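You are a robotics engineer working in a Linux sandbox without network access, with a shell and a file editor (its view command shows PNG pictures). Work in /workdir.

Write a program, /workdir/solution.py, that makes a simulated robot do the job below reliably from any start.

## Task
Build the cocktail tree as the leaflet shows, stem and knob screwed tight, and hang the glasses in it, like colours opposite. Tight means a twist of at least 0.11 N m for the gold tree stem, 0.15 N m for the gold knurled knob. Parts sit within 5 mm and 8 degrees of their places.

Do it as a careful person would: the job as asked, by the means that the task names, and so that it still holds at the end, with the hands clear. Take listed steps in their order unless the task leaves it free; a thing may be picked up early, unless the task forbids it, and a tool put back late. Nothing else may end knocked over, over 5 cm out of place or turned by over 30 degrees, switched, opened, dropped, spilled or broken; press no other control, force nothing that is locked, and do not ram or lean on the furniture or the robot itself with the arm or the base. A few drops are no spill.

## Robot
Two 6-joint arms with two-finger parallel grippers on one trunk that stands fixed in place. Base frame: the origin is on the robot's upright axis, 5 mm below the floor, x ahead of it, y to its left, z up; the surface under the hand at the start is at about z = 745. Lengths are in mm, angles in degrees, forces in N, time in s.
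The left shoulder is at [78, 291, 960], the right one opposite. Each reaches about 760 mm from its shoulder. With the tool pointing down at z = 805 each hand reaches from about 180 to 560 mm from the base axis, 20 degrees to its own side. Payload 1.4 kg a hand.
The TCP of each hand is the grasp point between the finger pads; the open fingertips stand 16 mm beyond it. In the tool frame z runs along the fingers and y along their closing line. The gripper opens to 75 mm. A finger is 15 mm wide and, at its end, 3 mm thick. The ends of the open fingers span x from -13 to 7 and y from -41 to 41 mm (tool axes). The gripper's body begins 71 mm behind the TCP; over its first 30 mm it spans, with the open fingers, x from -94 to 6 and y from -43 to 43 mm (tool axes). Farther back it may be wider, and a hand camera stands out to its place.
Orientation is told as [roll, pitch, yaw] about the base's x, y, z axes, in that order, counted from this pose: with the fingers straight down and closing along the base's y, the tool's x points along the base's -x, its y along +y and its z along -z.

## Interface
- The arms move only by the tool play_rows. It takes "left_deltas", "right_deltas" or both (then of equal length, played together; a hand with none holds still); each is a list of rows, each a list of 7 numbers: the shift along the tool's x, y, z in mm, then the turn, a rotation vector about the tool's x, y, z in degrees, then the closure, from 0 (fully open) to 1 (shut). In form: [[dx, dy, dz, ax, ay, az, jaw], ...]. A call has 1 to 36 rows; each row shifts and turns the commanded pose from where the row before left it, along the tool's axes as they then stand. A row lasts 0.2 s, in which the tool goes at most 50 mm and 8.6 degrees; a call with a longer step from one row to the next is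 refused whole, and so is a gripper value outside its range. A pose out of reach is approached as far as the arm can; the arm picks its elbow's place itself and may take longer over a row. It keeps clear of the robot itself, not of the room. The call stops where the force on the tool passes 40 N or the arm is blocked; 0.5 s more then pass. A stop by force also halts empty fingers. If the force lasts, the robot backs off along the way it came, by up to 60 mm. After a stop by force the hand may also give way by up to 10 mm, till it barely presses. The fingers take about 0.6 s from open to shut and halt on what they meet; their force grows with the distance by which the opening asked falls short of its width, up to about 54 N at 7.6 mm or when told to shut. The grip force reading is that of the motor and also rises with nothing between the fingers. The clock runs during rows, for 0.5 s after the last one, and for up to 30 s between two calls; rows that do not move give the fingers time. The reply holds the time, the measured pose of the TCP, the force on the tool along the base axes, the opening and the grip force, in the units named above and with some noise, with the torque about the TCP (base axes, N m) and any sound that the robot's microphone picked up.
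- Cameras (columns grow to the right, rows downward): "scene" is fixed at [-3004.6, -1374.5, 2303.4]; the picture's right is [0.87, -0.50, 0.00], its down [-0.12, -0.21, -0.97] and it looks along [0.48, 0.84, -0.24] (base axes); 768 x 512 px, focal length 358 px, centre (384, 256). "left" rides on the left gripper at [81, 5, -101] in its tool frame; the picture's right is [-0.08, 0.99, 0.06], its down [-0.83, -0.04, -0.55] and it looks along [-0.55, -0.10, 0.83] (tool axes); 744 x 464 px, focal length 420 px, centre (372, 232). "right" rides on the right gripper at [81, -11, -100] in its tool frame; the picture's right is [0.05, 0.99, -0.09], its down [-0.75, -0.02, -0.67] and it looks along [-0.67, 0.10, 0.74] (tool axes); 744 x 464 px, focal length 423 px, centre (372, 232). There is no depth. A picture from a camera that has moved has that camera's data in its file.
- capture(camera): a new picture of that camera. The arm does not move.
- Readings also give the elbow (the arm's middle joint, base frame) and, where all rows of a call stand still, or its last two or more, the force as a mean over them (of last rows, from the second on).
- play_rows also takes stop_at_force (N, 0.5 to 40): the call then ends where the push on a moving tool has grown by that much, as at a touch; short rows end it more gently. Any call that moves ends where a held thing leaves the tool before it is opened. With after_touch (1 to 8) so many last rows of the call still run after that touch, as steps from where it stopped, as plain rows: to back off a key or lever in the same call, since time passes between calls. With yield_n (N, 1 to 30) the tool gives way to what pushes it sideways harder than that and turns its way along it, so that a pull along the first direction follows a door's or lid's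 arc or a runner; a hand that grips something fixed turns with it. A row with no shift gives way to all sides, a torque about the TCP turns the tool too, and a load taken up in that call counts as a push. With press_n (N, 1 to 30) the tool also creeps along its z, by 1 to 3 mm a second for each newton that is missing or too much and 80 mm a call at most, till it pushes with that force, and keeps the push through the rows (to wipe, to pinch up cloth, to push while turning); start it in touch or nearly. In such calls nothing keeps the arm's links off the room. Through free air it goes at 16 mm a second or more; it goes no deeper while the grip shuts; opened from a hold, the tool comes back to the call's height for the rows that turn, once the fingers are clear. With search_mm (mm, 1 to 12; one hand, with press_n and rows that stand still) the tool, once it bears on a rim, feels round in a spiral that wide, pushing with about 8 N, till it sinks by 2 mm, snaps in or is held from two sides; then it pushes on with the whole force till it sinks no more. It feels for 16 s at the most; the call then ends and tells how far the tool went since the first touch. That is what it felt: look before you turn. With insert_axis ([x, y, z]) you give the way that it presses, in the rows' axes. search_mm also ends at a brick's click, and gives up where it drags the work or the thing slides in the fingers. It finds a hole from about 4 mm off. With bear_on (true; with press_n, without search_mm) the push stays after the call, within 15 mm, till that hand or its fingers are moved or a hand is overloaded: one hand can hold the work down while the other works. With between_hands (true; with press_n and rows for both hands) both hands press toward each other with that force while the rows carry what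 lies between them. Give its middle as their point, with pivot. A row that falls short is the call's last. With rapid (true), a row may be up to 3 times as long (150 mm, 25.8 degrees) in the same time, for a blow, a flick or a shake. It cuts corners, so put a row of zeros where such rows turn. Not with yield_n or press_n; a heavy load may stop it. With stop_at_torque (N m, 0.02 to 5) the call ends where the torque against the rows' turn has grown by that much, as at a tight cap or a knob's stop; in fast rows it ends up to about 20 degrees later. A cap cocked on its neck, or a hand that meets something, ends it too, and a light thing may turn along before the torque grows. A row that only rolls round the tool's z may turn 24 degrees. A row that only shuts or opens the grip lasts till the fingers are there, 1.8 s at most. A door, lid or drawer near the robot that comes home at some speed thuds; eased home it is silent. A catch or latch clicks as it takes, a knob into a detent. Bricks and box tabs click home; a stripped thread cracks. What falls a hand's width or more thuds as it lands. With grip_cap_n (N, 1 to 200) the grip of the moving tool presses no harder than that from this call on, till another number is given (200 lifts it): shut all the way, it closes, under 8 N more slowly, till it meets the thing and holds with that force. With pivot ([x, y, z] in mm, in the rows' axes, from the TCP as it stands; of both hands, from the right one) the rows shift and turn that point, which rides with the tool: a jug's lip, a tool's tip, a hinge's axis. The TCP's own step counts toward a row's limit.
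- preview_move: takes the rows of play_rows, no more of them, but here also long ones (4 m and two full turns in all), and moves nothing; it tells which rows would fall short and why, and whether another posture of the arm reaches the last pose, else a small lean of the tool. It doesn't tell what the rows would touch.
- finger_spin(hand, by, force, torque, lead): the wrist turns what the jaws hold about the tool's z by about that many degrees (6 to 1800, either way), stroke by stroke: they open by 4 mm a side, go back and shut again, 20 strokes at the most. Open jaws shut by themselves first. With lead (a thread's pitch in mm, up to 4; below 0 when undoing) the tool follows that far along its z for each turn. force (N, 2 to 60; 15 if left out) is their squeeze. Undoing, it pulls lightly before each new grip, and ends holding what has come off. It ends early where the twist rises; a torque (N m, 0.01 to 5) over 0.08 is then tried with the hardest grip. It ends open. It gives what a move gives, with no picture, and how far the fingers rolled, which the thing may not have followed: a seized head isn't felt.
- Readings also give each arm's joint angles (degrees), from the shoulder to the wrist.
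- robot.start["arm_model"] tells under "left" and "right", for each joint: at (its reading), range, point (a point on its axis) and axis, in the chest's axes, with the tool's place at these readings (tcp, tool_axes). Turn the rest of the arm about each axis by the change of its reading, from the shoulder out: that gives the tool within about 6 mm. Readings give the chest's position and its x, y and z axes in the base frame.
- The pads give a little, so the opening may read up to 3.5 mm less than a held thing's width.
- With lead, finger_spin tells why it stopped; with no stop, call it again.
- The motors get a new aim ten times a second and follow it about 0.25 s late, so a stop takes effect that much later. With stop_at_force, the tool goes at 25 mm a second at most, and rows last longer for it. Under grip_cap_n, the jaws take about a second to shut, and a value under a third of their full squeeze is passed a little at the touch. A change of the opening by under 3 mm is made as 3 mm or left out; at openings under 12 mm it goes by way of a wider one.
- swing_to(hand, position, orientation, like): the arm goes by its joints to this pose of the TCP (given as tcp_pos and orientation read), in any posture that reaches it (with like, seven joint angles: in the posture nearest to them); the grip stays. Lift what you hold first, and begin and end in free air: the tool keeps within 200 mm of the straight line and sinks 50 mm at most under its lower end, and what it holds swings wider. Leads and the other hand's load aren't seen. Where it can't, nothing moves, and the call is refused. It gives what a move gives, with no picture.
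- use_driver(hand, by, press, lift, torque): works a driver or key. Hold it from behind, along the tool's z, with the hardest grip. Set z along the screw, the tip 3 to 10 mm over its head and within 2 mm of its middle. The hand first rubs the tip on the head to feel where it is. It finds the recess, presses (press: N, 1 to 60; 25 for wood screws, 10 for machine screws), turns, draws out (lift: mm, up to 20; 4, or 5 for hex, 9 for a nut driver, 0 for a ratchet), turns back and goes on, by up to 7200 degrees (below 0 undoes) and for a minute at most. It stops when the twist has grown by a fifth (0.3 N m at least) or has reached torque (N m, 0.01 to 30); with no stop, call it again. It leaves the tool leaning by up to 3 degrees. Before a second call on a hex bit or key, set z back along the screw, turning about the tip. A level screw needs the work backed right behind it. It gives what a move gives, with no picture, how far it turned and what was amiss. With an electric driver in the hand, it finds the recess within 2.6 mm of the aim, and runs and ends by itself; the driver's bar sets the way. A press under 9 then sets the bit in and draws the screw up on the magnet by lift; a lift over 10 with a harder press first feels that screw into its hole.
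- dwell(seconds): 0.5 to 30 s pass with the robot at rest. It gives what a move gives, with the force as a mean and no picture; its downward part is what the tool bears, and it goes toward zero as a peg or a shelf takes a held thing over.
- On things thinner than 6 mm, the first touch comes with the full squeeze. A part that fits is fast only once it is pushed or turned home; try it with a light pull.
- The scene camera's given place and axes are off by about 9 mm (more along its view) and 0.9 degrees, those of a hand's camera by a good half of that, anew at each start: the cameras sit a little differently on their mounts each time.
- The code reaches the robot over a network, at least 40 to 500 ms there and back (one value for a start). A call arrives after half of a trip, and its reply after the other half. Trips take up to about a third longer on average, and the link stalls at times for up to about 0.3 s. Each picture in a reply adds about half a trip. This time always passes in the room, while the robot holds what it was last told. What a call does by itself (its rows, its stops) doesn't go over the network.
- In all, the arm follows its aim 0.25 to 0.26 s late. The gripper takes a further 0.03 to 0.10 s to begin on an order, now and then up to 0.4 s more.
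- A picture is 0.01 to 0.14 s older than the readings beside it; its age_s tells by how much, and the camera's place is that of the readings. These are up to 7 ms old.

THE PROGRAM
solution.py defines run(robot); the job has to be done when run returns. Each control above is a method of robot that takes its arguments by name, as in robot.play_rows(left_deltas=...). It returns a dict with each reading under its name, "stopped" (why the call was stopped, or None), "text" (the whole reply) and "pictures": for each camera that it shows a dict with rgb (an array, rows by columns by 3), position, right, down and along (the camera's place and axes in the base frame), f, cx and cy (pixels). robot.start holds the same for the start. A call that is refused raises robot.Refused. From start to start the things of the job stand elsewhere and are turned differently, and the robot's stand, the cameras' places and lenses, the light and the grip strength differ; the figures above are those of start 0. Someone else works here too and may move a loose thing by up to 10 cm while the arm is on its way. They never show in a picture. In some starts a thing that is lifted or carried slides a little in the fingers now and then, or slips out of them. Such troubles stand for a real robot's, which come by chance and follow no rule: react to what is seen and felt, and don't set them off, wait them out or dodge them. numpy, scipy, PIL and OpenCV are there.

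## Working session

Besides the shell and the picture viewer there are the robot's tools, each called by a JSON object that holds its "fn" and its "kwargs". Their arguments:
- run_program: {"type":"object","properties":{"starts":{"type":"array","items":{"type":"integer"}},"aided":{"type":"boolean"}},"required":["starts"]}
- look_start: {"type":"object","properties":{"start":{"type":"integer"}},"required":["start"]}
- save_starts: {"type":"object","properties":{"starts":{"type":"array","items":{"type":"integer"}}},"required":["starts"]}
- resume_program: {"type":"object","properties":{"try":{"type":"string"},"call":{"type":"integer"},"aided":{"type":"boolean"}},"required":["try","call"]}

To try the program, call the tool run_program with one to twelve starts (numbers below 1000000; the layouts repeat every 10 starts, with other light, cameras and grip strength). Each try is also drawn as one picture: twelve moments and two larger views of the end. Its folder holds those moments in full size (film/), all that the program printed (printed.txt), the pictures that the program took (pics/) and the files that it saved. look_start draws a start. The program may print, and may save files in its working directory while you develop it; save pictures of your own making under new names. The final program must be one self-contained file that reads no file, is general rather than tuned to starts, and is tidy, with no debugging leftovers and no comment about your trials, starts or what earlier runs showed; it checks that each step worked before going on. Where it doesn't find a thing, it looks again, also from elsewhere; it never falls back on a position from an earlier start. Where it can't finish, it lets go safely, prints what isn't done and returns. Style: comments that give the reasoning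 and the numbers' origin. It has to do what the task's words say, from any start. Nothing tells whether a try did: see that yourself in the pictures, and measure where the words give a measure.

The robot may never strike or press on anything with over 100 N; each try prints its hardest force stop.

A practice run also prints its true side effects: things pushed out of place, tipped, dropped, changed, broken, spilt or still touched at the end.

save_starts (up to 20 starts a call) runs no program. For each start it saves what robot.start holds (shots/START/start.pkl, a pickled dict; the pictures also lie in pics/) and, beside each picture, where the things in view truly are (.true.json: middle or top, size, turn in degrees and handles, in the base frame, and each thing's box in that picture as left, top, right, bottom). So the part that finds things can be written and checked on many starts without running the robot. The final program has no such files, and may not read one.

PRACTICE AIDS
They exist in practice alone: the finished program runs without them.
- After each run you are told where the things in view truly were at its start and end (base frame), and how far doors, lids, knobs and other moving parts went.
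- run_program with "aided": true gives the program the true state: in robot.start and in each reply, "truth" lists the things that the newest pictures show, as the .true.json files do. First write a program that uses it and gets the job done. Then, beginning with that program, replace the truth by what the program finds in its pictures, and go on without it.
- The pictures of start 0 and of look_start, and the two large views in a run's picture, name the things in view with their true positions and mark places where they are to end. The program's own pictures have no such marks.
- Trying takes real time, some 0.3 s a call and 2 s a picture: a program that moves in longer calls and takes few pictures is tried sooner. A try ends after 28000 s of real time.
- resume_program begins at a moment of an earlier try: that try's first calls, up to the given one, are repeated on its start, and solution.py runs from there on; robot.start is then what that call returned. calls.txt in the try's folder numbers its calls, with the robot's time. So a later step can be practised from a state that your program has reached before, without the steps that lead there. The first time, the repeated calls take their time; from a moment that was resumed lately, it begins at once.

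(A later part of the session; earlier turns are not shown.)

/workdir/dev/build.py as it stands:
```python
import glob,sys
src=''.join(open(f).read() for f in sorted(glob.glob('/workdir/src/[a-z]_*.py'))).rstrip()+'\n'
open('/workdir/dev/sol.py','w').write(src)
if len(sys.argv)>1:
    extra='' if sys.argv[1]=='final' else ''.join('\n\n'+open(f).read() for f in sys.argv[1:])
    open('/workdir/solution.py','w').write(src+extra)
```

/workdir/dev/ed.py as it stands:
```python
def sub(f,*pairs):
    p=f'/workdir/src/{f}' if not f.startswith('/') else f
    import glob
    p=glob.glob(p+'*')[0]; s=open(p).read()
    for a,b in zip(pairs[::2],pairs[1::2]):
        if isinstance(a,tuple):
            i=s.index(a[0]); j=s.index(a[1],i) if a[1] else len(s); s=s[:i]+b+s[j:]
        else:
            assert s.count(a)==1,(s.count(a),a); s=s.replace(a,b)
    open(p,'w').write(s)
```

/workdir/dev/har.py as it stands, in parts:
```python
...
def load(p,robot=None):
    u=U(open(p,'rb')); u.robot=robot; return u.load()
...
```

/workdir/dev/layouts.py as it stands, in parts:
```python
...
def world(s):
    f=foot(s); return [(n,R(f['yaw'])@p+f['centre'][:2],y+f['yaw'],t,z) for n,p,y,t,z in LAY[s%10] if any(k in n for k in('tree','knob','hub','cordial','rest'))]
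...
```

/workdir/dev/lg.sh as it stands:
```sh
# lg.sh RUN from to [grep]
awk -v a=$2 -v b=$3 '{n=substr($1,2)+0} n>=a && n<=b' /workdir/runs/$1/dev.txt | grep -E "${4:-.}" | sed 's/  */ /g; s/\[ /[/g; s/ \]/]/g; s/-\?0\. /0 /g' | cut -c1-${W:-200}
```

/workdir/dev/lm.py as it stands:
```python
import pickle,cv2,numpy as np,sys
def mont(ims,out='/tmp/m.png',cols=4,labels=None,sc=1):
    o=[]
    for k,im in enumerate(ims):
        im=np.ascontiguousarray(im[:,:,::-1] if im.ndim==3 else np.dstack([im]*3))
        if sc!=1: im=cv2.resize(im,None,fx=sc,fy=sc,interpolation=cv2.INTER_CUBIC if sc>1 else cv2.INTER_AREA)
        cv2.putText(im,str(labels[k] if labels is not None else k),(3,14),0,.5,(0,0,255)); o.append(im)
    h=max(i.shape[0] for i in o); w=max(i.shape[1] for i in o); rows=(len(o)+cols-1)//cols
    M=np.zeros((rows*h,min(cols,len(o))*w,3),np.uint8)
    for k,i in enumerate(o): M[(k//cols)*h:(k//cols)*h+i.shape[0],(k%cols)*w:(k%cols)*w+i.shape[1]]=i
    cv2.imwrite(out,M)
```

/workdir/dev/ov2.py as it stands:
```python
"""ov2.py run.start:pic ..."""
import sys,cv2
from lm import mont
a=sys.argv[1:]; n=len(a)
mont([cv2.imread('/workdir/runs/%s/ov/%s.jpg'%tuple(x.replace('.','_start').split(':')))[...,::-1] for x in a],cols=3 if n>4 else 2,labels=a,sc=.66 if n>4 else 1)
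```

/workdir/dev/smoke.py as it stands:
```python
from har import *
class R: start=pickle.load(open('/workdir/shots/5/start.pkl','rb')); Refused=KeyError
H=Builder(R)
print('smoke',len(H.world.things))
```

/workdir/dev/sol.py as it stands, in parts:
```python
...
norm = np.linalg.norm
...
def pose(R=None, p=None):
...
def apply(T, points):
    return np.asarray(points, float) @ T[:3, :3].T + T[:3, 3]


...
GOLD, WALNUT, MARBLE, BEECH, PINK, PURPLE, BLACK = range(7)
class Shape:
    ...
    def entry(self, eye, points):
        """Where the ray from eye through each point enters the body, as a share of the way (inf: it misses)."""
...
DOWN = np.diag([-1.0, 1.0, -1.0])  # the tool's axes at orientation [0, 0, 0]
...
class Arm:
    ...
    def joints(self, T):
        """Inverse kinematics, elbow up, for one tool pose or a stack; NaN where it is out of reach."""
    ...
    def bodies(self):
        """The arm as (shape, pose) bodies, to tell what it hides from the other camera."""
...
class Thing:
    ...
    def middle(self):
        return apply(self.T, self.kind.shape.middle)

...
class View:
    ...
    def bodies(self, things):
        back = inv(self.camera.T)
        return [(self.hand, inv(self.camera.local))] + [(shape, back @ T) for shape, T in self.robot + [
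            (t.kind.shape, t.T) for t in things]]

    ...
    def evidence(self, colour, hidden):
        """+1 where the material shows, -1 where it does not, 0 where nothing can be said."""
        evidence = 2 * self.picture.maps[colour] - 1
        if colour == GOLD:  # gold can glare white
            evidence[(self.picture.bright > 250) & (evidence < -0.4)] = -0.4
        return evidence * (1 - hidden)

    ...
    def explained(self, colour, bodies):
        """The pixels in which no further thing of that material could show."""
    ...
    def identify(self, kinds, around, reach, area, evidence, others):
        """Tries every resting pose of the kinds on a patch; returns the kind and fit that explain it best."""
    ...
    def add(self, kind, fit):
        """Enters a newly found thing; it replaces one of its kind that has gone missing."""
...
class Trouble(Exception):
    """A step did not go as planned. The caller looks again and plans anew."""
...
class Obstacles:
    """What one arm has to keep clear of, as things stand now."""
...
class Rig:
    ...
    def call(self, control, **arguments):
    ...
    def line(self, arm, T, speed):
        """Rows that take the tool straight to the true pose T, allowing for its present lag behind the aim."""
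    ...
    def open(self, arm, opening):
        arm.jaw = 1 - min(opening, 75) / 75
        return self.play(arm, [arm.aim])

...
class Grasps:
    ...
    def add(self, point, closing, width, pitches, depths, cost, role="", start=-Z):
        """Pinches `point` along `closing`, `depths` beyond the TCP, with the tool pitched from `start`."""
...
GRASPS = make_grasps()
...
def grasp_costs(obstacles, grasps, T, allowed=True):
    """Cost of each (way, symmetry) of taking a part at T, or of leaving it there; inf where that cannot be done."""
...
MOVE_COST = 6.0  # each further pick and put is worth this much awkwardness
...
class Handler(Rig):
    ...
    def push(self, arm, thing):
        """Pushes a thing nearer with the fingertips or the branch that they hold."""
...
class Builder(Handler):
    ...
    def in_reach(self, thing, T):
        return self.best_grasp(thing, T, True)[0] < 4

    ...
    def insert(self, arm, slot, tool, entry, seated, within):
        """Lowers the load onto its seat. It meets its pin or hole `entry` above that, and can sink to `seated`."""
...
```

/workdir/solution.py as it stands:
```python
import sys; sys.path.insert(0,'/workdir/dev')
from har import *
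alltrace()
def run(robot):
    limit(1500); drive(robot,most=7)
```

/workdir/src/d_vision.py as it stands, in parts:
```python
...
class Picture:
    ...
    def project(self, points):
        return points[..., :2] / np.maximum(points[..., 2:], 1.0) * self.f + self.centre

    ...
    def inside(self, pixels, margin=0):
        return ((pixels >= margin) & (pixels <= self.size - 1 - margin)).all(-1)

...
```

```bash
cd /workdir/dev; cat > e1.py <<'E'
from ed import sub
sub('g_motion',('''        turn = Rotation.from_matrix(arm.read[:3, :3] @ DOWN)''','''    def line('''),
'''        here = arm.read
        turn = Rotation.from_matrix(here[:3, :3] @ DOWN).as_euler("xyz", degrees=True)
        self.call("swing_to", hand=arm.name, position=here[:3, 3].tolist(), orientation=turn.tolist(),
                  like=np.insert(arm.joints(here), 2, 0).tolist())
        arm.aim, arm.adrift = here, False

''')
sub('f_world','''        """Kalman update for `miss + H @ step = 0`. A miss counts less as it nears the gate, and beyond it not at all."""''',
'''        """Kalman update for `miss + H @ step = 0`. A miss counts less near the gate, and beyond it not at all."""''',
'''        return self.bodies([t for t in self.world.things if t is not thing and (t.misses == 0 or t.parent is not self.world.table)])''',
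'''        things, table = self.world.things, self.world.table
        return self.bodies([t for t in things if t is not thing and not (t.misses and t.parent is table)])''',
'''        if middle[2] < 30 or norm(middle) > 900 or not picture.inside(picture.project(middle), -picture.f * radius / middle[2]):''',
'''        if middle[2] < 30 or norm(middle) > 900 or not picture.inside(
                picture.project(middle), -picture.f * radius / middle[2]):''',
'''            reach = 45 * self.picture.f / old.M[2, 3]
            _, fit = self.identify([BRANCH], around, reach, 300, self.evidence(GOLD, self.explained(GOLD, others)), others)''',
'''            evidence = self.evidence(GOLD, self.explained(GOLD, others))
            _, fit = self.identify([BRANCH], around, 45 * self.picture.f / old.M[2, 3], 300, evidence, others)''')
sub('h_plan','''        branch.add(np.array([14, 0, 3.5]), side * Y, 11, (0, 20, 35, 43, -20, -35, -43), [11], 1, start=Z)  # on its back''',
'''        # For a branch that lies on its back:
        branch.add(np.array([14, 0, 3.5]), side * Y, 11, (0, 20, 35, 43, -20, -35, -43), [11], 1, start=Z)''')
sub('i_handling','''                hidden = np.any([shape.entry(apply(T, eyes[index]), apply(T, marks)) < 1 for shape, T in screens], axis=0)
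                best = min(best, (costs[index] + 8 * hidden.mean(), joints[index]), key=lambda entry: entry[0])''',
'''                hidden = [shape.entry(apply(T, eyes[index]), apply(T, marks)) < 1 for shape, T in screens]
                cost = costs[index] + 8 * np.any(hidden, axis=0).mean()
                best = min(best, (cost, joints[index]), key=lambda entry: entry[0])''',
'''        for eye in shunned:''','''        costs += np.nan_to_num(np.clip(joints[:, 0] - 65, 0, None)) / 12  # across the trunk, the arms hem each other in
        for eye in shunned:''',
'''Gets a thing into a hand that can bring it to one of the goals. Returns the arm, the goal and the tool pose.''','''Gets a thing into a hand that can bring it to one of the goals. Returns the arm, goal and tool pose.''')
sub('j_build','''                options.append((push.cost + 5 * (rake is not None) + 2.5 * bool(leave_out), thing, push, rake, leave_out))''',
'''                cost = push.cost + 5 * (rake is not None) + 2.5 * bool(leave_out)
                options.append((cost, thing, push, rake, leave_out))''',
'''            obstacles = Obstacles(self.world, arm, [branch], other_arm=False)
            costs = grasp_costs(obstacles, GRASPS[BRANCH], branch.T).min(1) + MOVE_COST * (GRASPS[BRANCH].role != "rake")''',
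'''            obstacles, grasps = Obstacles(self.world, arm, [branch], other_arm=False), GRASPS[BRANCH]
            costs = grasp_costs(obstacles, grasps, branch.T).min(1) + MOVE_COST * (grasps.role != "rake")''',
'''        raise Trouble(f"the {wanted.kind.name} is out of reach")''','''        self.too_far.add(wanted)
        raise Trouble(f"the {wanted.kind.name} is out of reach")''',
'''        self.slack = coll''','''        self.too_far = set()  # and those that could not be, which need not hold up the steps before theirs
        self.slack = coll''',
'''            elif norm(way) <= 15 and thing.kind is not STEM and not self.in_reach(thing, thing.T):
                yield thing''','''            elif norm(way) <= 15 and thing.kind is not STEM and thing not in self.too_far:
                if not self.in_reach(thing, thing.T):
                    yield thing''')
E
python3 e1.py; awk 'length>120 {print FILENAME":"FNR": "$0}' ../src/*.py; python3 build.py; python3 smoke.py
```

```text
smoke 3
```

{"fn": "run_program", "kwargs": {"starts": [107,109,112,113], "aided": true}}

```text
start 107: the program ran to its end; ended at 1448 s after 748 calls; force stops 0; side effects: ct branch2 on the floor; picture: runs/041_start107/film.png
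truly, at the start (base frame, mm): marble tree foot middle [544.0, 5.0, 754.0], turned -92.0 degrees; walnut hub middle [361.0, 21.0, 746.0], turned 5.0 degrees; gold tree branch middle [666.0, 444.0, 738.0], turned -1.0 degrees; purple cordial glass middle [466.0, -155.0, 770.0], turned 98.0 degrees; gold tree branch middle [338.0, 186.0, 738.0], turned -117.0 degrees; pink cordial glass middle [612.0, -177.0, 770.0], turned -82.0 degrees; gold tree branch middle [605.0, 212.0, 738.0], turned 9.0 degrees; purple cordial glass middle [352.0, -173.0, 770.0], turned -48.0 degrees; gold tree branch middle [389.0, 371.0, 738.0], turned 126.0 degrees; pink cordial glass middle [413.0, -387.0, 770.0], turned -43.0 degrees; gold tree stem middle [494.0, -246.0, 752.0], turned 55.0 degrees; gold knurled knob middle [352.0, -80.0, 745.0], turned -158.0 degrees; beech branch rest middle [509.0, 359.0, 745.0], turned -101.0 degrees
truly, at the end (base frame, mm): marble tree foot middle [446.0, 141.0, 754.0], turned -115.0 degrees; walnut hub middle [458.0, 571.0, 746.0], turned -169.0 degrees; gold tree branch middle [666.0, 444.0, 738.0], turned -1.0 degrees; purple cordial glass middle [466.0, -155.0, 770.0], turned 98.0 degrees; gold tree branch middle [328.0, 564.0, 738.0], turned 120.0 degrees; pink cordial glass middle [612.0, -177.0, 770.0], turned -82.0 degrees; purple cordial glass middle [352.0, -173.0, 770.0], turned -48.0 degrees; gold tree branch middle [389.0, 371.0, 738.0], turned 126.0 degrees; pink cordial glass middle [413.0, -387.0, 770.0], turned -43.0 degrees; gold tree stem middle [469.0, 525.0, 811.0], turned -98.0 degrees; gold knurled knob middle [352.0, -80.0, 745.0], turned -158.0 degrees; beech branch rest middle [509.0, 359.0, 745.0], turned -101.0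 degrees
184 Setback: the foot is not where it was.
201 Setback: the left hand was held up by something.
214 Setback: the foot is not where it was.
299 Setback: the foot is not where it was.
312 Setback: the foot is not where it was.
363 Setback: the foot is not where it was.
747 Setback: the stem is not where it was.
[748] END 0 pics 222 cpu 186

start 109: the program ran to its end; ended at 1176 s after 810 calls; force stops 0; side effects: none; picture: runs/041_start109/film.png
truly, at the start (base frame, mm): marble tree foot middle [610.0, -102.0, 766.0], turned -89.0 degrees; walnut hub middle [406.0, -299.0, 759.0], turned 132.0 degrees; gold tree branch middle [472.0, 306.0, 751.0], turned -168.0 degrees; purple cordial glass middle [695.0, -279.0, 783.0], turned -3.0 degrees; gold tree branch middle [481.0, 158.0, 765.0], turned 28.0 degrees; pink cordial glass middle [393.0, -410.0, 783.0], turned -112.0 degrees; gold tree branch middle [408.0, -129.0, 751.0], turned -36.0 degrees; purple cordial glass middle [606.0, -269.0, 783.0], turned 83.0 degrees; gold tree branch middle [667.0, 104.0, 751.0], turned 47.0 degrees; pink cordial glass middle [461.0, -473.0, 783.0], turned -94.0 degrees; gold tree stem middle [537.0, -379.0, 765.0], turned -94.0 degrees; gold knurled knob middle [410.0, -39.0, 757.0], turned -11.0 degrees; beech branch rest middle [561.0, 155.0, 758.0], turned -117.0 degrees
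truly, at the end (base frame, mm): walnut hub middle [450.0, -160.0, 909.0], turned 153.0 degrees; gold tree branch middle [388.0, -129.0, 918.0], turned 153.0 degrees; purple cordial glass middle [361.0, -115.0, 942.0], turned 44.0 degrees; gold tree branch middle [419.0, -223.0, 918.0], turned -117.0 degrees; pink cordial glass middle [496.0, -71.0, 942.0], turned 11.0 degrees; gold tree branch middle [481.0, -98.0, 918.0], turned 63.0 degrees; purple cordial glass middle [541.0, -206.0, 942.0], turned 83.0 degrees; gold tree branch middle [512.0, -192.0, 918.0], turned -27.0 degrees; pink cordial glass middle [406.0, -250.0, 942.0], turned -32.0 degrees; gold knurled knob middle [450.0, -161.0, 945.0], turned 167.0 degrees
112 Setback: the hub is not where it was.
117 Setback: the hub is not where it was.
The tree is built and the glasses hang in it.
[810] END 11 pics 159 cpu 85

start 112: the program ran to its end; ended at 1343 s after 801 calls; force stops 0; side effects: none; picture: runs/041_start112/film.png
truly, at the start (base frame, mm): marble tree foot middle [470.0, -25.0, 761.0], turned -103.0 degrees; walnut hub middle [544.0, -291.0, 754.0], turned -41.0 degrees; gold tree branch middle [406.0, 397.0, 762.0], turned -141.0 degrees; purple cordial glass middle [522.0, -203.0, 778.0], turned 15.0 degrees; gold tree branch middle [189.0, 94.0, 746.0], turned -99.0 degrees; pink cordial glass middle [524.0, -426.0, 778.0], turned 4.0 degrees; gold tree branch middle [250.0, -18.0, 746.0], turned -11.0 degrees; purple cordial glass middle [401.0, -278.0, 778.0], turned 27.0 degrees; gold tree branch middle [575.0, 164.0, 746.0], turned 54.0 degrees; pink cordial glass middle [334.0, -305.0, 778.0], turned -163.0 degrees; gold tree stem middle [224.0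, -231.0, 760.0], turned 47.0 degrees; gold knurled knob middle [333.0, -131.0, 752.0], turned 74.0 degrees; beech branch rest middle [378.0, 304.0, 753.0], turned -97.0 degrees
truly, at the end (base frame, mm): marble tree foot middle [389.0, 50.0, 761.0], turned -99.0 degrees; walnut hub middle [389.0, 50.0, 904.0], turned 8.0 degrees; gold tree branch middle [457.0, 60.0, 913.0], turned 8.0 degrees; purple cordial glass middle [375.0, 150.0, 938.0], turned 7.0 degrees; gold tree branch middle [320.0, 40.0, 913.0], turned -172.0 degrees; pink cordial glass middle [290.0, 36.0, 938.0], turned 74.0 degrees; gold tree branch middle [399.0, -19.0, 913.0], turned -82.0 degrees; purple cordial glass middle [403.0, -49.0, 938.0], turned 20.0 degrees; gold tree branch middle [379.0, 118.0, 913.0], turned 98.0 degrees; pink cordial glass middle [489.0, 65.0, 937.0], turned 180.0 degrees; gold tree stem middle [389.0, 50.0, 849.0], turned 164.0 degrees; gold knurled knob middle [389.0, 50.0, 940.0], turned 18.0 degrees; beech branch rest middle [378.0, 304.0, 753.0], turned -97.0 degrees
84 Setback: the left arm was stopped on its way: stopped in row 5 (left hand): the held thing left the tool; the commanded pose is now the measured one.
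The tree is built and the glasses hang in it.
[801] END 11 pics 155 cpu 93

start 113: the program ran to its end; ended at 1155 s after 706 calls; force stops 0; side effects: none; picture: runs/041_start113/film.png
truly, at the start (base frame, mm): marble tree foot middle [506.0, -65.0, 761.0], turned -59.0 degrees; walnut hub middle [279.0, -339.0, 753.0], turned -72.0 degrees; gold tree branch middle [304.0, -59.0, 745.0], turned -76.0 degrees; purple cordial glass middle [227.0, -228.0, 777.0], turned -106.0 degrees; gold tree branch middle [479.0, 202.0, 761.0], turned 133.0 degrees; pink cordial glass middle [444.0, -467.0, 777.0], turned 121.0 degrees; gold tree branch middle [338.0, 315.0, 745.0], turned 56.0 degrees; purple cordial glass middle [536.0, -381.0, 777.0], turned -161.0 degrees; gold tree branch middle [308.0, 90.0, 745.0], turned -46.0 degrees; pink cordial glass middle [416.0, -304.0, 777.0], turned -164.0 degrees; gold tree stem middle [389.0, -164.0, 759.0], turned 110.0 degrees; gold knurled knob middle [534.0, 100.0, 752.0], turned 69.0 degrees; beech branch rest middle [493.0, 237.0, 752.0], turned -134.0 degrees
truly, at the end (base frame, mm): marble tree foot middle [433.0, -153.0, 761.0], turned -76.0 degrees; walnut hub middle [433.0, -153.0, 904.0], turned -24.0 degrees; gold tree branch middle [369.0, -125.0, 912.0], turned 156.0 degrees; purple cordial glass middle [473.0, -60.0, 937.0], turned 96.0 degrees; gold tree branch middle [405.0, -217.0, 912.0], turned -114.0 degrees; pink cordial glass middle [341.0, -112.0, 937.0], turned 54.0 degrees; gold tree branch middle [460.0, -89.0, 912.0], turned 66.0 degrees; purple cordial glass middle [392.0, -244.0, 937.0], turned 54.0 degrees; gold tree branch middle [496.0, -181.0,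 912.0], turned -24.0 degrees; pink cordial glass middle [524.0, -193.0, 937.0], turned -142.0 degrees; gold tree stem middle [433.0, -153.0, 849.0], turned 116.0 degrees; gold knurled knob middle [433.0, -153.0, 939.0], turned 14.0 degrees; beech branch rest middle [493.0, 237.0, 752.0], turned -134.0 degrees
226 Setback: the knob cannot be taken as planned.
The tree is built and the glasses hang in it.
[706] END 11 pics 137 cpu 80
```

```bash
cd /workdir/dev; W=170 bash lg.sh 041_start107 0 260 '>>|TROUB|NEW|GONE|foot' | grep -v "look_anew\|>> fetch" | cut -c1-170
```

```text
[0 0] PIC 1 l 1.8s 1 NEW knob[353.4 -84. 747.6]
[0 0] PIC 2 r 3.5s 10 knob[3.3 3.5 0 0 0 0.3] s1.00/1.00; NEW foot[555. -2.5 754.9]; NEW pink[405. -392.1 771.3]; NEW pink[614.4 -189.4 771.3]; NEW purp[468.8 -160.7 771.
[4 12] PIC 3 l 0.7s 0 GONE hub; GONE branch
[8 20] PIC 4 r 1.5s 11 NEW rest[532.1 355.1 744.]; NEW bran[412.7 371.9 737.4]; NEW bran[354.1 186.6 737.2]
[18 39] PIC 8 l 0.7s 1 knob[-3.9 0.5 0 0 0 0.7] unseen; foot[-4.9 2.9 0 0 0 -0.] unseen; pink[-2.9 3.6 0 0 0 0.] unseen; hub[-5.2 0.9 0 0 0 0.6] unseen; rest[-8.9 2.7 0 0
[20 43] PIC 9 l 1.6s 2 foot m1; NEW bran[679.3 432.3 741.]; NEW knob[556.9 -45.8 746.8]; GONE branch rest
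[22 47] PIC 10 l 1.6s 0 foot m2; pink m1; pink m1; purp m1; stem m1; GONE knob
[26 56] PIC 11 r 1.7s 5 pink m1; NEW bran[612.7 206. 740.7]
[34 73] PIC 14 l 0.4s 0 foot m1; GONE branch
[36 77] PIC 15 l 0.8s 0 foot m2; pink m1; purp m1
[44 95] PIC 17 l 0.4s 0 foot m1; GONE branch
[46 98] PIC 18 l 0.8s 0 knob m1; foot m2; pink m1; pink m1; purp m1; purp m1
[48 102] PIC 19 l 0.8s 1 foot m2; pink m1; pink m1; purp m2; purp m2; stem m1
[52 110] PIC 20 r 0.9s 9 NEW bran[613.2 204.1 740.3]
[56 117] PIC 21 l 0.4s 0 foot m1; GONE branch
[64 132] PIC 23 l 1.3s 1 knob m1; foot m1; pink m1; purp m1
[66 138] PIC 24 l 0.3s 1 foot m1; pink m1; purp m1; purp m1; hub m1
[68 142] PIC 25 l 0.5s 2 foot m2; pink m1; pink m1; purp m2; purp m2
[72 150] PIC 26 r 0.8s 9 NEW bran[612.4 203.7 739.]
[76 157] PIC 27 l 0.5s 1 foot m1
[80 165] PIC 28 r 2.3s 7 NEW rest[517.4 352.9 745.6]; NEW bran[677. 436.8 738.9]
[84 173] PIC 29 l 0.4s 1 bran m1; GONE branch rest
[88 180] PIC 31 l 0.3s 0 foot m1; bran m1; GONE branch
[90 183] PIC 32 l 0.8s 0 foot m1; bran m2
[92 188] PIC 33 l 0.4s 0 knob m1; foot m1; hub m1; bran m2
[96 199] PIC 34 r 1.0s 7 NEW bran[612.4 202.9 739.2]
[100 209] PIC 35 l 0.6s 1 foot m1
[104 218] PIC 36 r 0.3s 5 NEW rest[516.1 352.1 745.9]
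[108 228] PIC 37 l 0.6s 1 bran m1; GONE branch rest
[112 234] PIC 39 l 0.3s 0 foot m1; bran m1; GONE branch
[114 237] PIC 40 l 0.7s 0 foot m1; bran m2
[116 241] PIC 41 l 1.0s 1 foot m1
[120 248] PIC 42 r 0.1s 0 foot m1
[124 255] PIC 43 l 0.3s 0 foot m2; pink m1
[128 262] PIC 44 r 2.1s 6 NEW rest[517.5 351. 746.9]; NEW bran[612.9 202.5 740.3]
[132 270] PIC 45 l 0.9s 1 foot m1; GONE branch rest; GONE branch
[136 278] PIC 46 r 1.2s 3 NEW knob[644.9 203.7 745.4]
[140 286] PIC 47 l 0.8s 0 bran m1; GONE knob
[150 304] PIC 50 l 0.8s 0 bran m1; GONE branch
[164 332] >> set_aside branch[344.3 180.8 739.2]
[164 332] >> pick left branch[344.3 180.8 739.2] 
[173 346] PIC 56 l 0.9s 1 HELD bran[0 0 0 0 0 0.] unseen; NEW bran[618.2 205. 738.5]
[173 346] >> put_down left stop[364.9 516.8 754.7][-0.1 0.2 1.] 
[180 358] >> draw_foot
[182 364] PIC 59 l 0.3s 1 foot m1; pink m1
[184 366] PIC 60 l 0.3s 0 foot m2; pink m2; purp m1
[184 366] ## TROUBLE the foot is not where it was ['draw_foot:2268', 'approach:1916']
[189 376] >> draw_foot
[193 385] PIC 62 l 0.5s 1 foot m1; pink m1; purp m1
[201 395] ## TROUBLE the left hand was held up by something ['draw_foot:2268', 'approach:1921', 'move:1396']
[208 409] >> draw_foot
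[212 417] PIC 66 l 0.6s 0 knob m1; foot m1; pink m1; pink m1; purp m1; purp m1
[214 419] PIC 67 l 0.7s 0 knob m2; foot m2; pink m2; pink m2; purp m2; purp m2; stem m1
[214 419] ## TROUBLE the foot is not where it was ['draw_foot:2268', 'approach:1916']
[217 425] PIC 68 l 0.4s 1 foot m2; pink m2; pink m2; stem m2; GONE purple glass; GONE purple glass
[219 429] PIC 69 l 0.3s 1 pink m2; GONE pink glass; GONE stem
[223 436] PIC 70 r 1.4s 5 NEW pink[614.7 -187.7 771.4]; NEW purp[468.6 -163. 771.4]; NEW stem[493.7 -256.2 753.]
[225 440] PIC 71 r 0.9s 7 NEW knob[713.6 429.5 745.5]
[227 443] PIC 72 r 1.5s 6 NEW rest[518.7 351.3 746.3]
[231 451] PIC 73 l 0.4s 0 foot m1; bran m1; GONE branch rest
[237 464] PIC 75 r 0.8s 9 NEW rest[158.6 142.4 752.3]; NEW purp[353. -180.4 771.4]
[243 479] PIC 77 l 0.7s 2 foot m1; pink m1; hub m1; pink m1; purp m1; GONE purple glass
[247 490] PIC 78 r 1.0s 1 foot m1; pink m1; hub m1; pink m1; purp m1; rest[-5.1 2.3 -3.8 -0.9 1.2 2.2] s0.57/0.34
[249 493] PIC 79 r 0.9s 4 foot m1; pink m1; pink m1; purp m1; rest[0 -14.3 0 0.3 1.3 -2.8] s0.66/0.37
[255 508] PIC 82 r 2.9s 8 NEW bran[679.1 436.7 739.8]; NEW knob[850.3 -68.2 745.7]
[259 518] PIC 83 l 0.7s 1 bran m1; GONE knob
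```

```bash
cd /workdir/dev; python3 ov2.py 041.107:1 041.107:2 041.107:3 041.107:5 041.107:8 041.107:9 041.107:10 041.107:56 041.107:59
```

```text
(no output)
```

View /tmp/m.png

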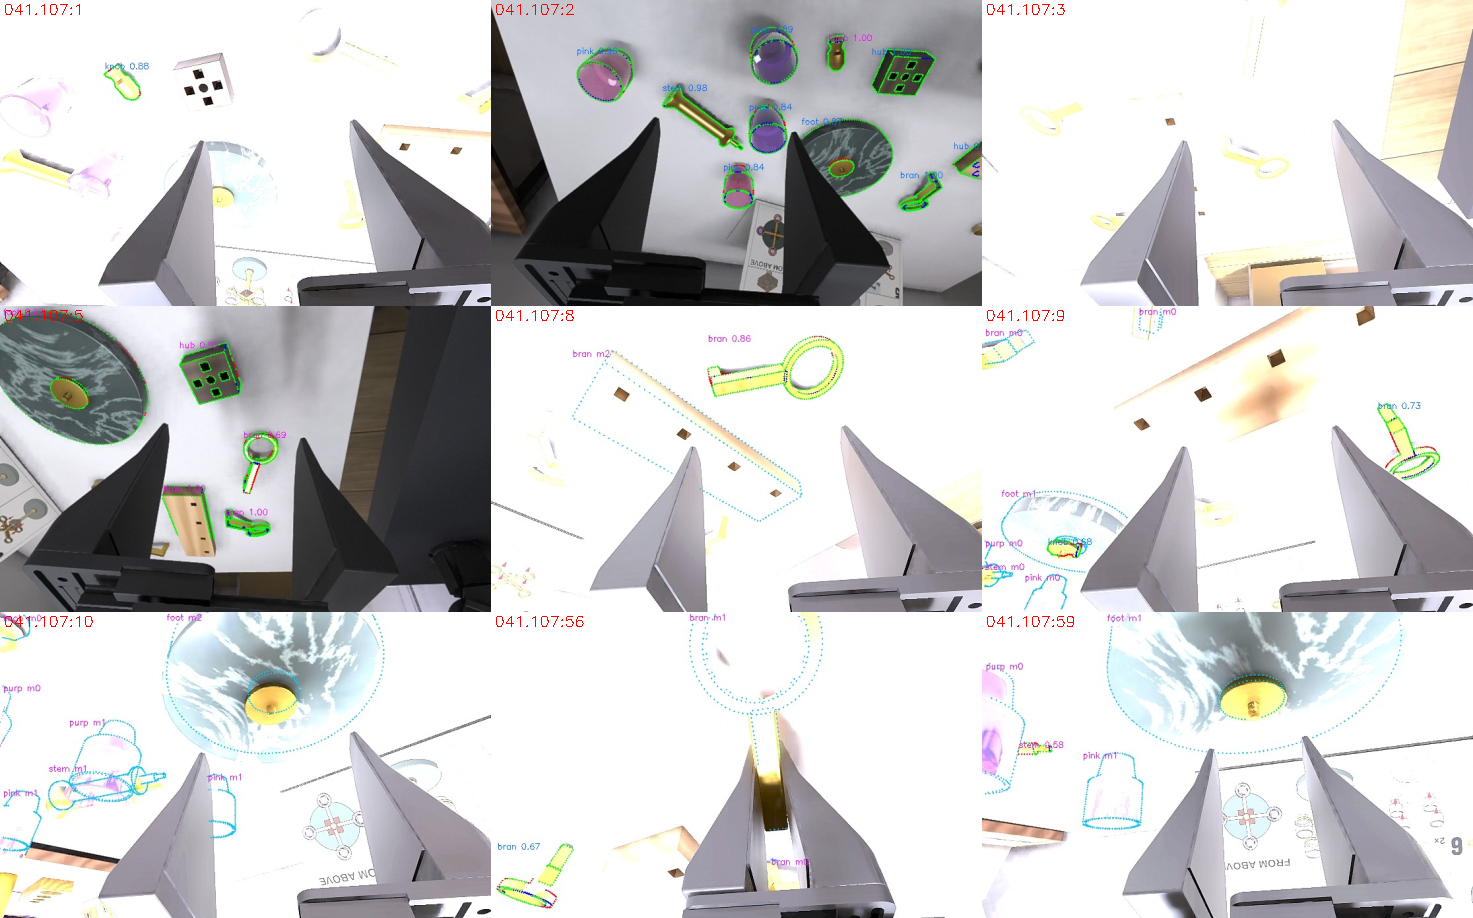

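```bash
cd /workdir/dev; cat > ex.py <<'E'
import glob,pickle,numpy as np,sys
R=[]
for f in glob.glob('/workdir/shots/*/start.pkl'):
    s=pickle.load(open(f,'rb')); n=int(f.split('/')[-2])
    for c in ('left','right'):
        im=s['pictures'][c]['rgb']; g=im.min(2)
        R.append((round(float((g>=250).mean()),2),int(np.median(im[440:460,480:600])),int(np.percentile(g,75)),n,c[0]))
R.sort(reverse=True); print(len(R)); print(R[:26]); print(sorted(R,key=lambda r:r[2])[:8]); print(np.percentile([r[1] for r in R],[5,25,50,75,95]))
E
python3 ex.py
```

```text
160
[(0.71, 63, 255, 107, 'l'), (0.38, 24, 253, 26, 'r'), (0.34, 18, 253, 7, 'l'), (0.24, 54, 247, 0, 'l'), (0.23, 44, 245, 2, 'r'), (0.13, 73, 233, 43, 'r'), (0.12, 34, 239, 21, 'r'), (0.09, 52, 221, 3, 'l'), (0.08, 43, 234, 31, 'r'), (0.08, 37, 230, 44, 'r'), (0.08, 16, 224, 2, 'l'), (0.06, 33, 234, 114, 'r'), (0.06, 22, 227, 22, 'l'), (0.05, 27, 236, 4, 'r'), (0.04, 15, 219, 34, 'l'), (0.03, 24, 232, 117, 'l'), (0.02, 31, 235, 20, 'r'), (0.02, 21, 221, 115, 'r'), (0.02, 17, 219, 53, 'l'), (0.01, 37, 228, 48, 'r'), (0.01, 19, 208, 57, 'l'), (0.01, 18, 212, 20, 'l'), (0.0, 155, 148, 110, 'l'), (0.0, 151, 176, 23, 'l'), (0.0, 138, 180, 55, 'r'), (0.0, 103, 170, 9, 'r')]
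[(0.0, 13, 64, 12, 'l'), (0.0, 99, 79, 108, 'r'), (0.0, 35, 126, 115, 'l'), (0.0, 37, 130, 45, 'l'), (0.0, 53, 133, 102, 'l'), (0.0, 26, 147, 14, 'r'), (0.0, 10, 147, 113, 'l'), (0.0, 155, 148, 110, 'l')]
[13.   19.   30.   40.75 73.05]
```

{"fn": "save_starts", "kwargs": {"starts": [120,121,122,123,124,125,126,127,128,129,130,131,132,133,134,135,136,137,138,139]}}

```text
shots/120: start.pkl, pics/000_scene.true.json, pics/000_right.true.json, pics/000_left.true.json
shots/121: start.pkl, pics/000_scene.true.json, pics/000_right.true.json, pics/000_left.true.json
shots/122: start.pkl, pics/000_scene.true.json, pics/000_right.true.json, pics/000_left.true.json
shots/123: start.pkl, pics/000_scene.true.json, pics/000_right.true.json, pics/000_left.true.json
shots/124: start.pkl, pics/000_scene.true.json, pics/000_right.true.json, pics/000_left.true.json
shots/125: start.pkl, pics/000_scene.true.json, pics/000_right.true.json, pics/000_left.true.json
shots/126: start.pkl, pics/000_scene.true.json, pics/000_right.true.json, pics/000_left.true.json
shots/127: start.pkl, pics/000_scene.true.json, pics/000_right.true.json, pics/000_left.true.json
shots/128: start.pkl, pics/000_scene.true.json, pics/000_right.true.json, pics/000_left.true.json
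shots/129: start.pkl, pics/000_scene.true.json, pics/000_right.true.json, pics/000_left.true.json
shots/130: start.pkl, pics/000_scene.true.json, pics/000_right.true.json, pics/000_left.true.json
shots/131: start.pkl, pics/000_scene.true.json, pics/000_right.true.json, pics/000_left.true.json
shots/132: start.pkl, pics/000_scene.true.json, pics/000_right.true.json, pics/000_left.true.json
shots/133: start.pkl, pics/000_scene.true.json, pics/000_right.true.json, pics/000_left.true.json
shots/134: start.pkl, pics/000_scene.true.json, pics/000_right.true.json, pics/000_left.true.json
shots/135: start.pkl, pics/000_scene.true.json, pics/000_right.true.json, pics/000_left.true.json
shots/136: start.pkl, pics/000_scene.true.json, pics/000_right.true.json, pics/000_left.true.json
shots/137: start.pkl, pics/000_scene.true.json, pics/000_right.true.json, pics/000_left.true.json
shots/138: start.pkl, pics/000_scene.true.json, pics/000_right.true.json, pics/000_left.true.json
shots/139: start.pkl, pics/000_scene.true.json, pics/000_right.true.json, pics/000_left.true.json
```

{"fn": "save_starts", "kwargs": {"starts": [140,141,142,143,144,145,146,147,148,149,150,151,152,153,154,155,156,157,158,159]}}

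```text
shots/140: start.pkl, pics/000_scene.true.json, pics/000_right.true.json, pics/000_left.true.json
shots/141: start.pkl, pics/000_scene.true.json, pics/000_right.true.json, pics/000_left.true.json
shots/142: start.pkl, pics/000_scene.true.json, pics/000_right.true.json, pics/000_left.true.json
shots/143: start.pkl, pics/000_scene.true.json, pics/000_right.true.json, pics/000_left.true.json
shots/144: start.pkl, pics/000_scene.true.json, pics/000_right.true.json, pics/000_left.true.json
shots/145: start.pkl, pics/000_scene.true.json, pics/000_right.true.json, pics/000_left.true.json
shots/146: start.pkl, pics/000_scene.true.json, pics/000_right.true.json, pics/000_left.true.json
shots/147: start.pkl, pics/000_scene.true.json, pics/000_right.true.json, pics/000_left.true.json
shots/148: start.pkl, pics/000_scene.true.json, pics/000_right.true.json, pics/000_left.true.json
shots/149: start.pkl, pics/000_scene.true.json, pics/000_right.true.json, pics/000_left.true.json
shots/150: start.pkl, pics/000_scene.true.json, pics/000_right.true.json, pics/000_left.true.json
shots/151: start.pkl, pics/000_scene.true.json, pics/000_right.true.json, pics/000_left.true.json
shots/152: start.pkl, pics/000_scene.true.json, pics/000_right.true.json, pics/000_left.true.json
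shots/153: start.pkl, pics/000_scene.true.json, pics/000_right.true.json, pics/000_left.true.json
shots/154: start.pkl, pics/000_scene.true.json, pics/000_right.true.json, pics/000_left.true.json
shots/155: start.pkl, pics/000_scene.true.json, pics/000_right.true.json, pics/000_left.true.json
shots/156: start.pkl, pics/000_scene.true.json, pics/000_right.true.json, pics/000_left.true.json
shots/157: start.pkl, pics/000_scene.true.json, pics/000_right.true.json, pics/000_left.true.json
shots/158: start.pkl, pics/000_scene.true.json, pics/000_right.true.json, pics/000_left.true.json
shots/159: start.pkl, pics/000_scene.true.json, pics/000_right.true.json, pics/000_left.true.json
```

{"fn": "save_starts", "kwargs": {"starts": [160,161,162,163,164,165,166,167,168,169,170,171,172,173,174,175,176,177,178,179]}}

```text
shots/160: start.pkl, pics/000_scene.true.json, pics/000_right.true.json, pics/000_left.true.json
shots/161: start.pkl, pics/000_scene.true.json, pics/000_right.true.json, pics/000_left.true.json
shots/162: start.pkl, pics/000_scene.true.json, pics/000_right.true.json, pics/000_left.true.json
shots/163: start.pkl, pics/000_scene.true.json, pics/000_right.true.json, pics/000_left.true.json
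shots/164: start.pkl, pics/000_scene.true.json, pics/000_right.true.json, pics/000_left.true.json
shots/165: start.pkl, pics/000_scene.true.json, pics/000_right.true.json, pics/000_left.true.json
shots/166: start.pkl, pics/000_scene.true.json, pics/000_right.true.json, pics/000_left.true.json
shots/167: start.pkl, pics/000_scene.true.json, pics/000_right.true.json, pics/000_left.true.json
shots/168: start.pkl, pics/000_scene.true.json, pics/000_right.true.json, pics/000_left.true.json
shots/169: start.pkl, pics/000_scene.true.json, pics/000_right.true.json, pics/000_left.true.json
shots/170: start.pkl, pics/000_scene.true.json, pics/000_right.true.json, pics/000_left.true.json
shots/171: start.pkl, pics/000_scene.true.json, pics/000_right.true.json, pics/000_left.true.json
shots/172: start.pkl, pics/000_scene.true.json, pics/000_right.true.json, pics/000_left.true.json
shots/173: start.pkl, pics/000_scene.true.json, pics/000_right.true.json, pics/000_left.true.json
shots/174: start.pkl, pics/000_scene.true.json, pics/000_right.true.json, pics/000_left.true.json
shots/175: start.pkl, pics/000_scene.true.json, pics/000_right.true.json, pics/000_left.true.json
shots/176: start.pkl, pics/000_scene.true.json, pics/000_right.true.json, pics/000_left.true.json
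shots/177: start.pkl, pics/000_scene.true.json, pics/000_right.true.json, pics/000_left.true.json
shots/178: start.pkl, pics/000_scene.true.json, pics/000_right.true.json, pics/000_left.true.json
shots/179: start.pkl, pics/000_scene.true.json, pics/000_right.true.json, pics/000_left.true.json
```

```bash
cd /workdir/dev; cat > ex.py <<'E'
import glob,pickle,numpy as np,sys,cv2,json
from lm import mont
R=[]; P={}; far=[]
for f in glob.glob('/workdir/shots/*/start.pkl'):
    s=pickle.load(open(f,'rb')); n=int(f.split('/')[-2])
    for c in ('left','right'):
        im=s['pictures'][c]['rgb']; g=im.min(2); P[n,c[0]]=im
        sm=cv2.GaussianBlur(im.astype(np.float32),(0,0),2); a=np.log((sm[...,0]+6)/(sm[...,1]+6)); b=np.log((sm[...,1]+6)/(sm[...,2]+6))
        k=(sm[...,1]>90)&(sm.max(2)<246)&(abs(a)<.3)&(abs(b)<.3)
        R.append(dict(id=(n,c[0]),sat=float((im.max(2)>=250).mean()),p90=np.percentile(g,92),cast=float(np.hypot(np.median(a[k]),np.median(b[k]))),noise=float(np.median(abs(im-sm)[k]))))
    T={}
    for j in glob.glob(f.replace('start.pkl','pics/*.true.json')):
        d=json.load(open(j)); d=d if isinstance(d,list) else d['things']
        for t in d:
            if any(w in t['name'] for w in ('tree','hub','cordial','knob')): T[tuple(t['centre'])]=t['name']
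    if T: far.append((int(max(min(np.hypot(c[0]-60,c[1]-300*s) for s in (1,-1)) for c in T)),n,len(T)))
for key,sg in (('sat',-1),('p90',1),('cast',-1),('noise',-1)):
    R.sort(key=lambda r:sg*r[key]); print(key,[(*r['id'],round(float(r[key]),2)) for r in R[:14]])
print(len(far),sorted(far)[::-1][:30])
R.sort(key=lambda r:-r['sat']); mont([P[r['id']] for r in R[:9]],cols=3,labels=[str(r['id']) for r in R[:9]],sc=.6)
E
python3 ex.py
```

```text
sat [(107, 'l', 0.78), (117, 'l', 0.45), (26, 'r', 0.41), (7, 'l', 0.41), (125, 'r', 0.36), (140, 'r', 0.36), (0, 'l', 0.35), (125, 'l', 0.33), (165, 'r', 0.31), (43, 'r', 0.3), (20, 'r', 0.3), (121, 'l', 0.29), (145, 'r', 0.29), (155, 'r', 0.28)]
p90 [(126, 'r', 119.0), (169, 'r', 132.0), (115, 'l', 137.0), (45, 'l', 138.0), (132, 'l', 139.0), (126, 'l', 151.0), (142, 'l', 151.0), (14, 'r', 158.0), (110, 'l', 159.0), (109, 'l', 160.0), (132, 'r', 161.0), (159, 'r', 161.0), (6, 'l', 161.0), (143, 'r', 162.0)]
cast [(126, 'r', 0.21), (136, 'r', 0.19), (21, 'r', 0.19), (45, 'l', 0.16), (35, 'l', 0.16), (117, 'r', 0.16), (122, 'r', 0.16), (146, 'l', 0.16), (166, 'r', 0.15), (126, 'l', 0.15), (18, 'l', 0.15), (45, 'r', 0.14), (25, 'l', 0.14), (163, 'l', 0.14)]
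noise [(7, 'l', 7.8), (117, 'l', 7.78), (26, 'r', 4.37), (127, 'r', 4.05), (43, 'r', 3.02), (107, 'l', 2.57), (117, 'r', 2.51), (21, 'r', 2.49), (125, 'l', 2.46), (20, 'l', 2.44), (168, 'l', 2.25), (100, 'l', 2.17), (125, 'r', 2.12), (169, 'l', 2.11)]
140 [(950, 102, 12), (950, 42, 12), (933, 152, 12), (841, 178, 12), (841, 168, 12), (841, 138, 12), (841, 108, 12), (841, 58, 12), (841, 48, 12), (841, 38, 12), (841, 28, 12), (841, 18, 12), (805, 172, 11), (793, 162, 12), (793, 12, 12), (781, 117, 10), (781, 47, 12), (781, 17, 12), (781, 7, 12), (738, 155, 11), (738, 145, 12), (738, 135, 12), (738, 115, 12), (738, 105, 8), (738, 45, 11), (738, 35, 11), (738, 25, 12), (738, 5, 9), (724, 167, 11), (724, 127, 11)]
```

View /tmp/m.png

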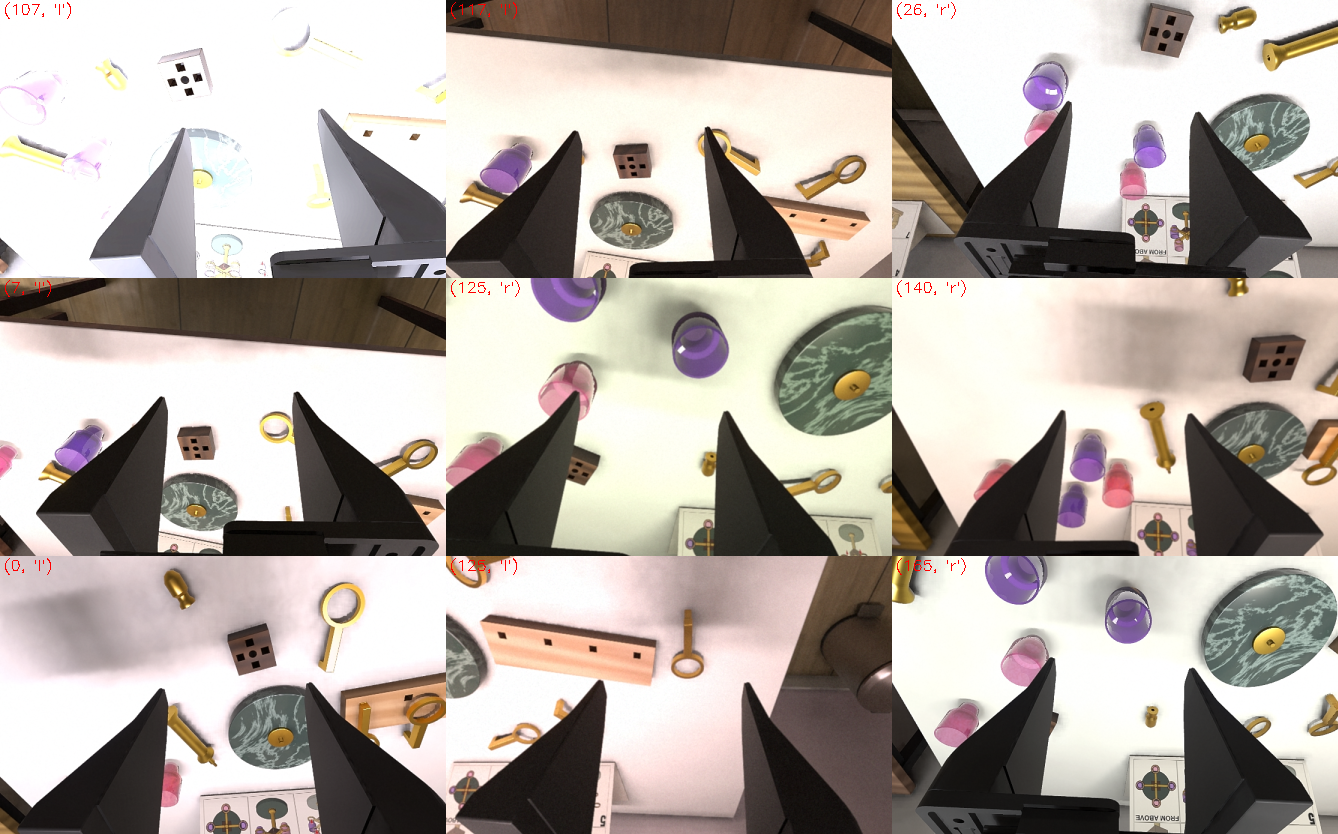

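```bash
cd /workdir/dev; W=200 bash lg.sh 041_start107 260 760 'thud|>> (pick|put_down|push|rake|make_way|set_aside|lay_down|draw_foot)|TROUB' | cut -c1-150; echo; W=150 bash lg.sh 041_start109 105 122 'PIC|>>|TROUB'; W=150 bash lg.sh 041_start113 215 232 'PIC|>>|TROUB'
```

```text
[293 578] >> draw_foot
[299 590] ## TROUBLE the foot is not where it was ['draw_foot:2268', 'approach:1916']
[306 604] >> draw_foot
[312 614] ## TROUBLE the foot is not where it was ['draw_foot:2268', 'approach:1916']
[317 625] >> draw_foot
[337 656] >> draw_foot
[357 690] >> draw_foot
[363 700] ## TROUBLE the foot is not where it was ['draw_foot:2268', 'approach:1916']
[374 720] >> draw_foot
[487 949] >> set_aside hub[365.6 15.2 747.4]
[487 949] >> pick left hub[365.6 15.2 747.4] 
[498 964] >> put_down left stop[480 520 734.7][0 0 1.] 
[515 999] >> set_aside branch[614.3 203.5 739.4]
[515 999] >> pick left branch[614.3 203.5 739.4] 
[527 1016] >> put_down left stop[230.2 720 755.][0.2 0 1.] 
[533 1028] l 1 [0 0 0 0 0 0.] 0.67 -> [230.8 718.7 751.4] [1.7 -28.7 -1.3] F [0.1 -0.3 0.4] t 0.0 w 25.1 0.1 heard: thud, thud
[709 1372] >> pick right stem[495.4 -255.9 752.] 
[716 1384] >> put_down right stop[272.3 -97.6 754.][0.1 1. -0.] 
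[723 1396] >> pick left stem[273. -20.1 752.3] 
[736 1416] >> put_down left stop[480 520 734.][0 0 1.] 
[743 1430] >> pick left stem[480 520 812.] 
[747 1443] ## TROUBLE the stem is not where it was ['screw:2488', 'fetch:2016', 'pick:1927', 'approach:1916']

[108 162] PIC 28 l 0.4s 7 stem[6.7 -9.4 0 0.1 0 -0.4] s1.00/0.64
[108 162] >> set_aside hub[522.9 47. 774.2]
[108 162] >> fetch hub[522.9 47. 774.2] 
[108 162] >> pick left hub[522.9 47. 774.2] 
[110 168] PIC 29 l 0.2s 2 hub m1
[112 169] PIC 30 l 0.2s 2 hub m2
[112 169] ## TROUBLE the hub is not where it was ['set_aside:2178', 'fetch:2016', 'pick:1927', 'approach:1916']
[113 172] >> set_aside hub[522.8 47.2 774.3]
[113 172] >> fetch hub[522.8 47.2 774.3] 
[113 172] >> pick left hub[522.8 47.2 774.3] 
[115 174] PIC 31 l 0.2s 2 GONE hub
[117 175] PIC 32 l 0.1s 2 
[117 175] ## TROUBLE the hub is not where it was ['set_aside:2178', 'fetch:2016', 'pick:1927', 'approach:1916']
[118 178] >> set_aside branch[673.4 101.1 751.1]
[118 178] >> fetch branch[673.4 101.1 751.1] 
[118 178] >> pick right branch[673.4 101.1 751.1] 
[122 189] PIC 33 r 0.1s 3 
[216 376] PIC 34 r 0.3s 7 HELD hub[0 0 0 -0.1 0 -0.] s0.99/0.78
[217 376] PIC 35 l 0.2s 3 
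[221 381] PIC 36 r 0.3s 7 
[222 381] PIC 37 l 0.2s 3 
[222 381] >> verify 
[222 381] >> fetch knob[535.1 104.8 751.2] 
[222 381] >> pick right knob[535.1 104.8 751.2] 
[226 392] PIC 38 r 3.6s 4 knob[-68.6 -42. 0.1 40.2 175.3 -0.3] s0.88/0.88
[226 392] ## TROUBLE the knob cannot be taken as planned ['screw:2488', 'fetch:2016', 'pick:1927', 'approach:1906']
[227 399] >> fetch knob[472.3 61.4 751.4] 
[227 399] >> pick left knob[472.3 61.4 751.4] 
[231 409] PIC 39 l 0.2s 3 knob[-17.8 -10.6 0 0.1 0 7.3] s0.98/0.98
```

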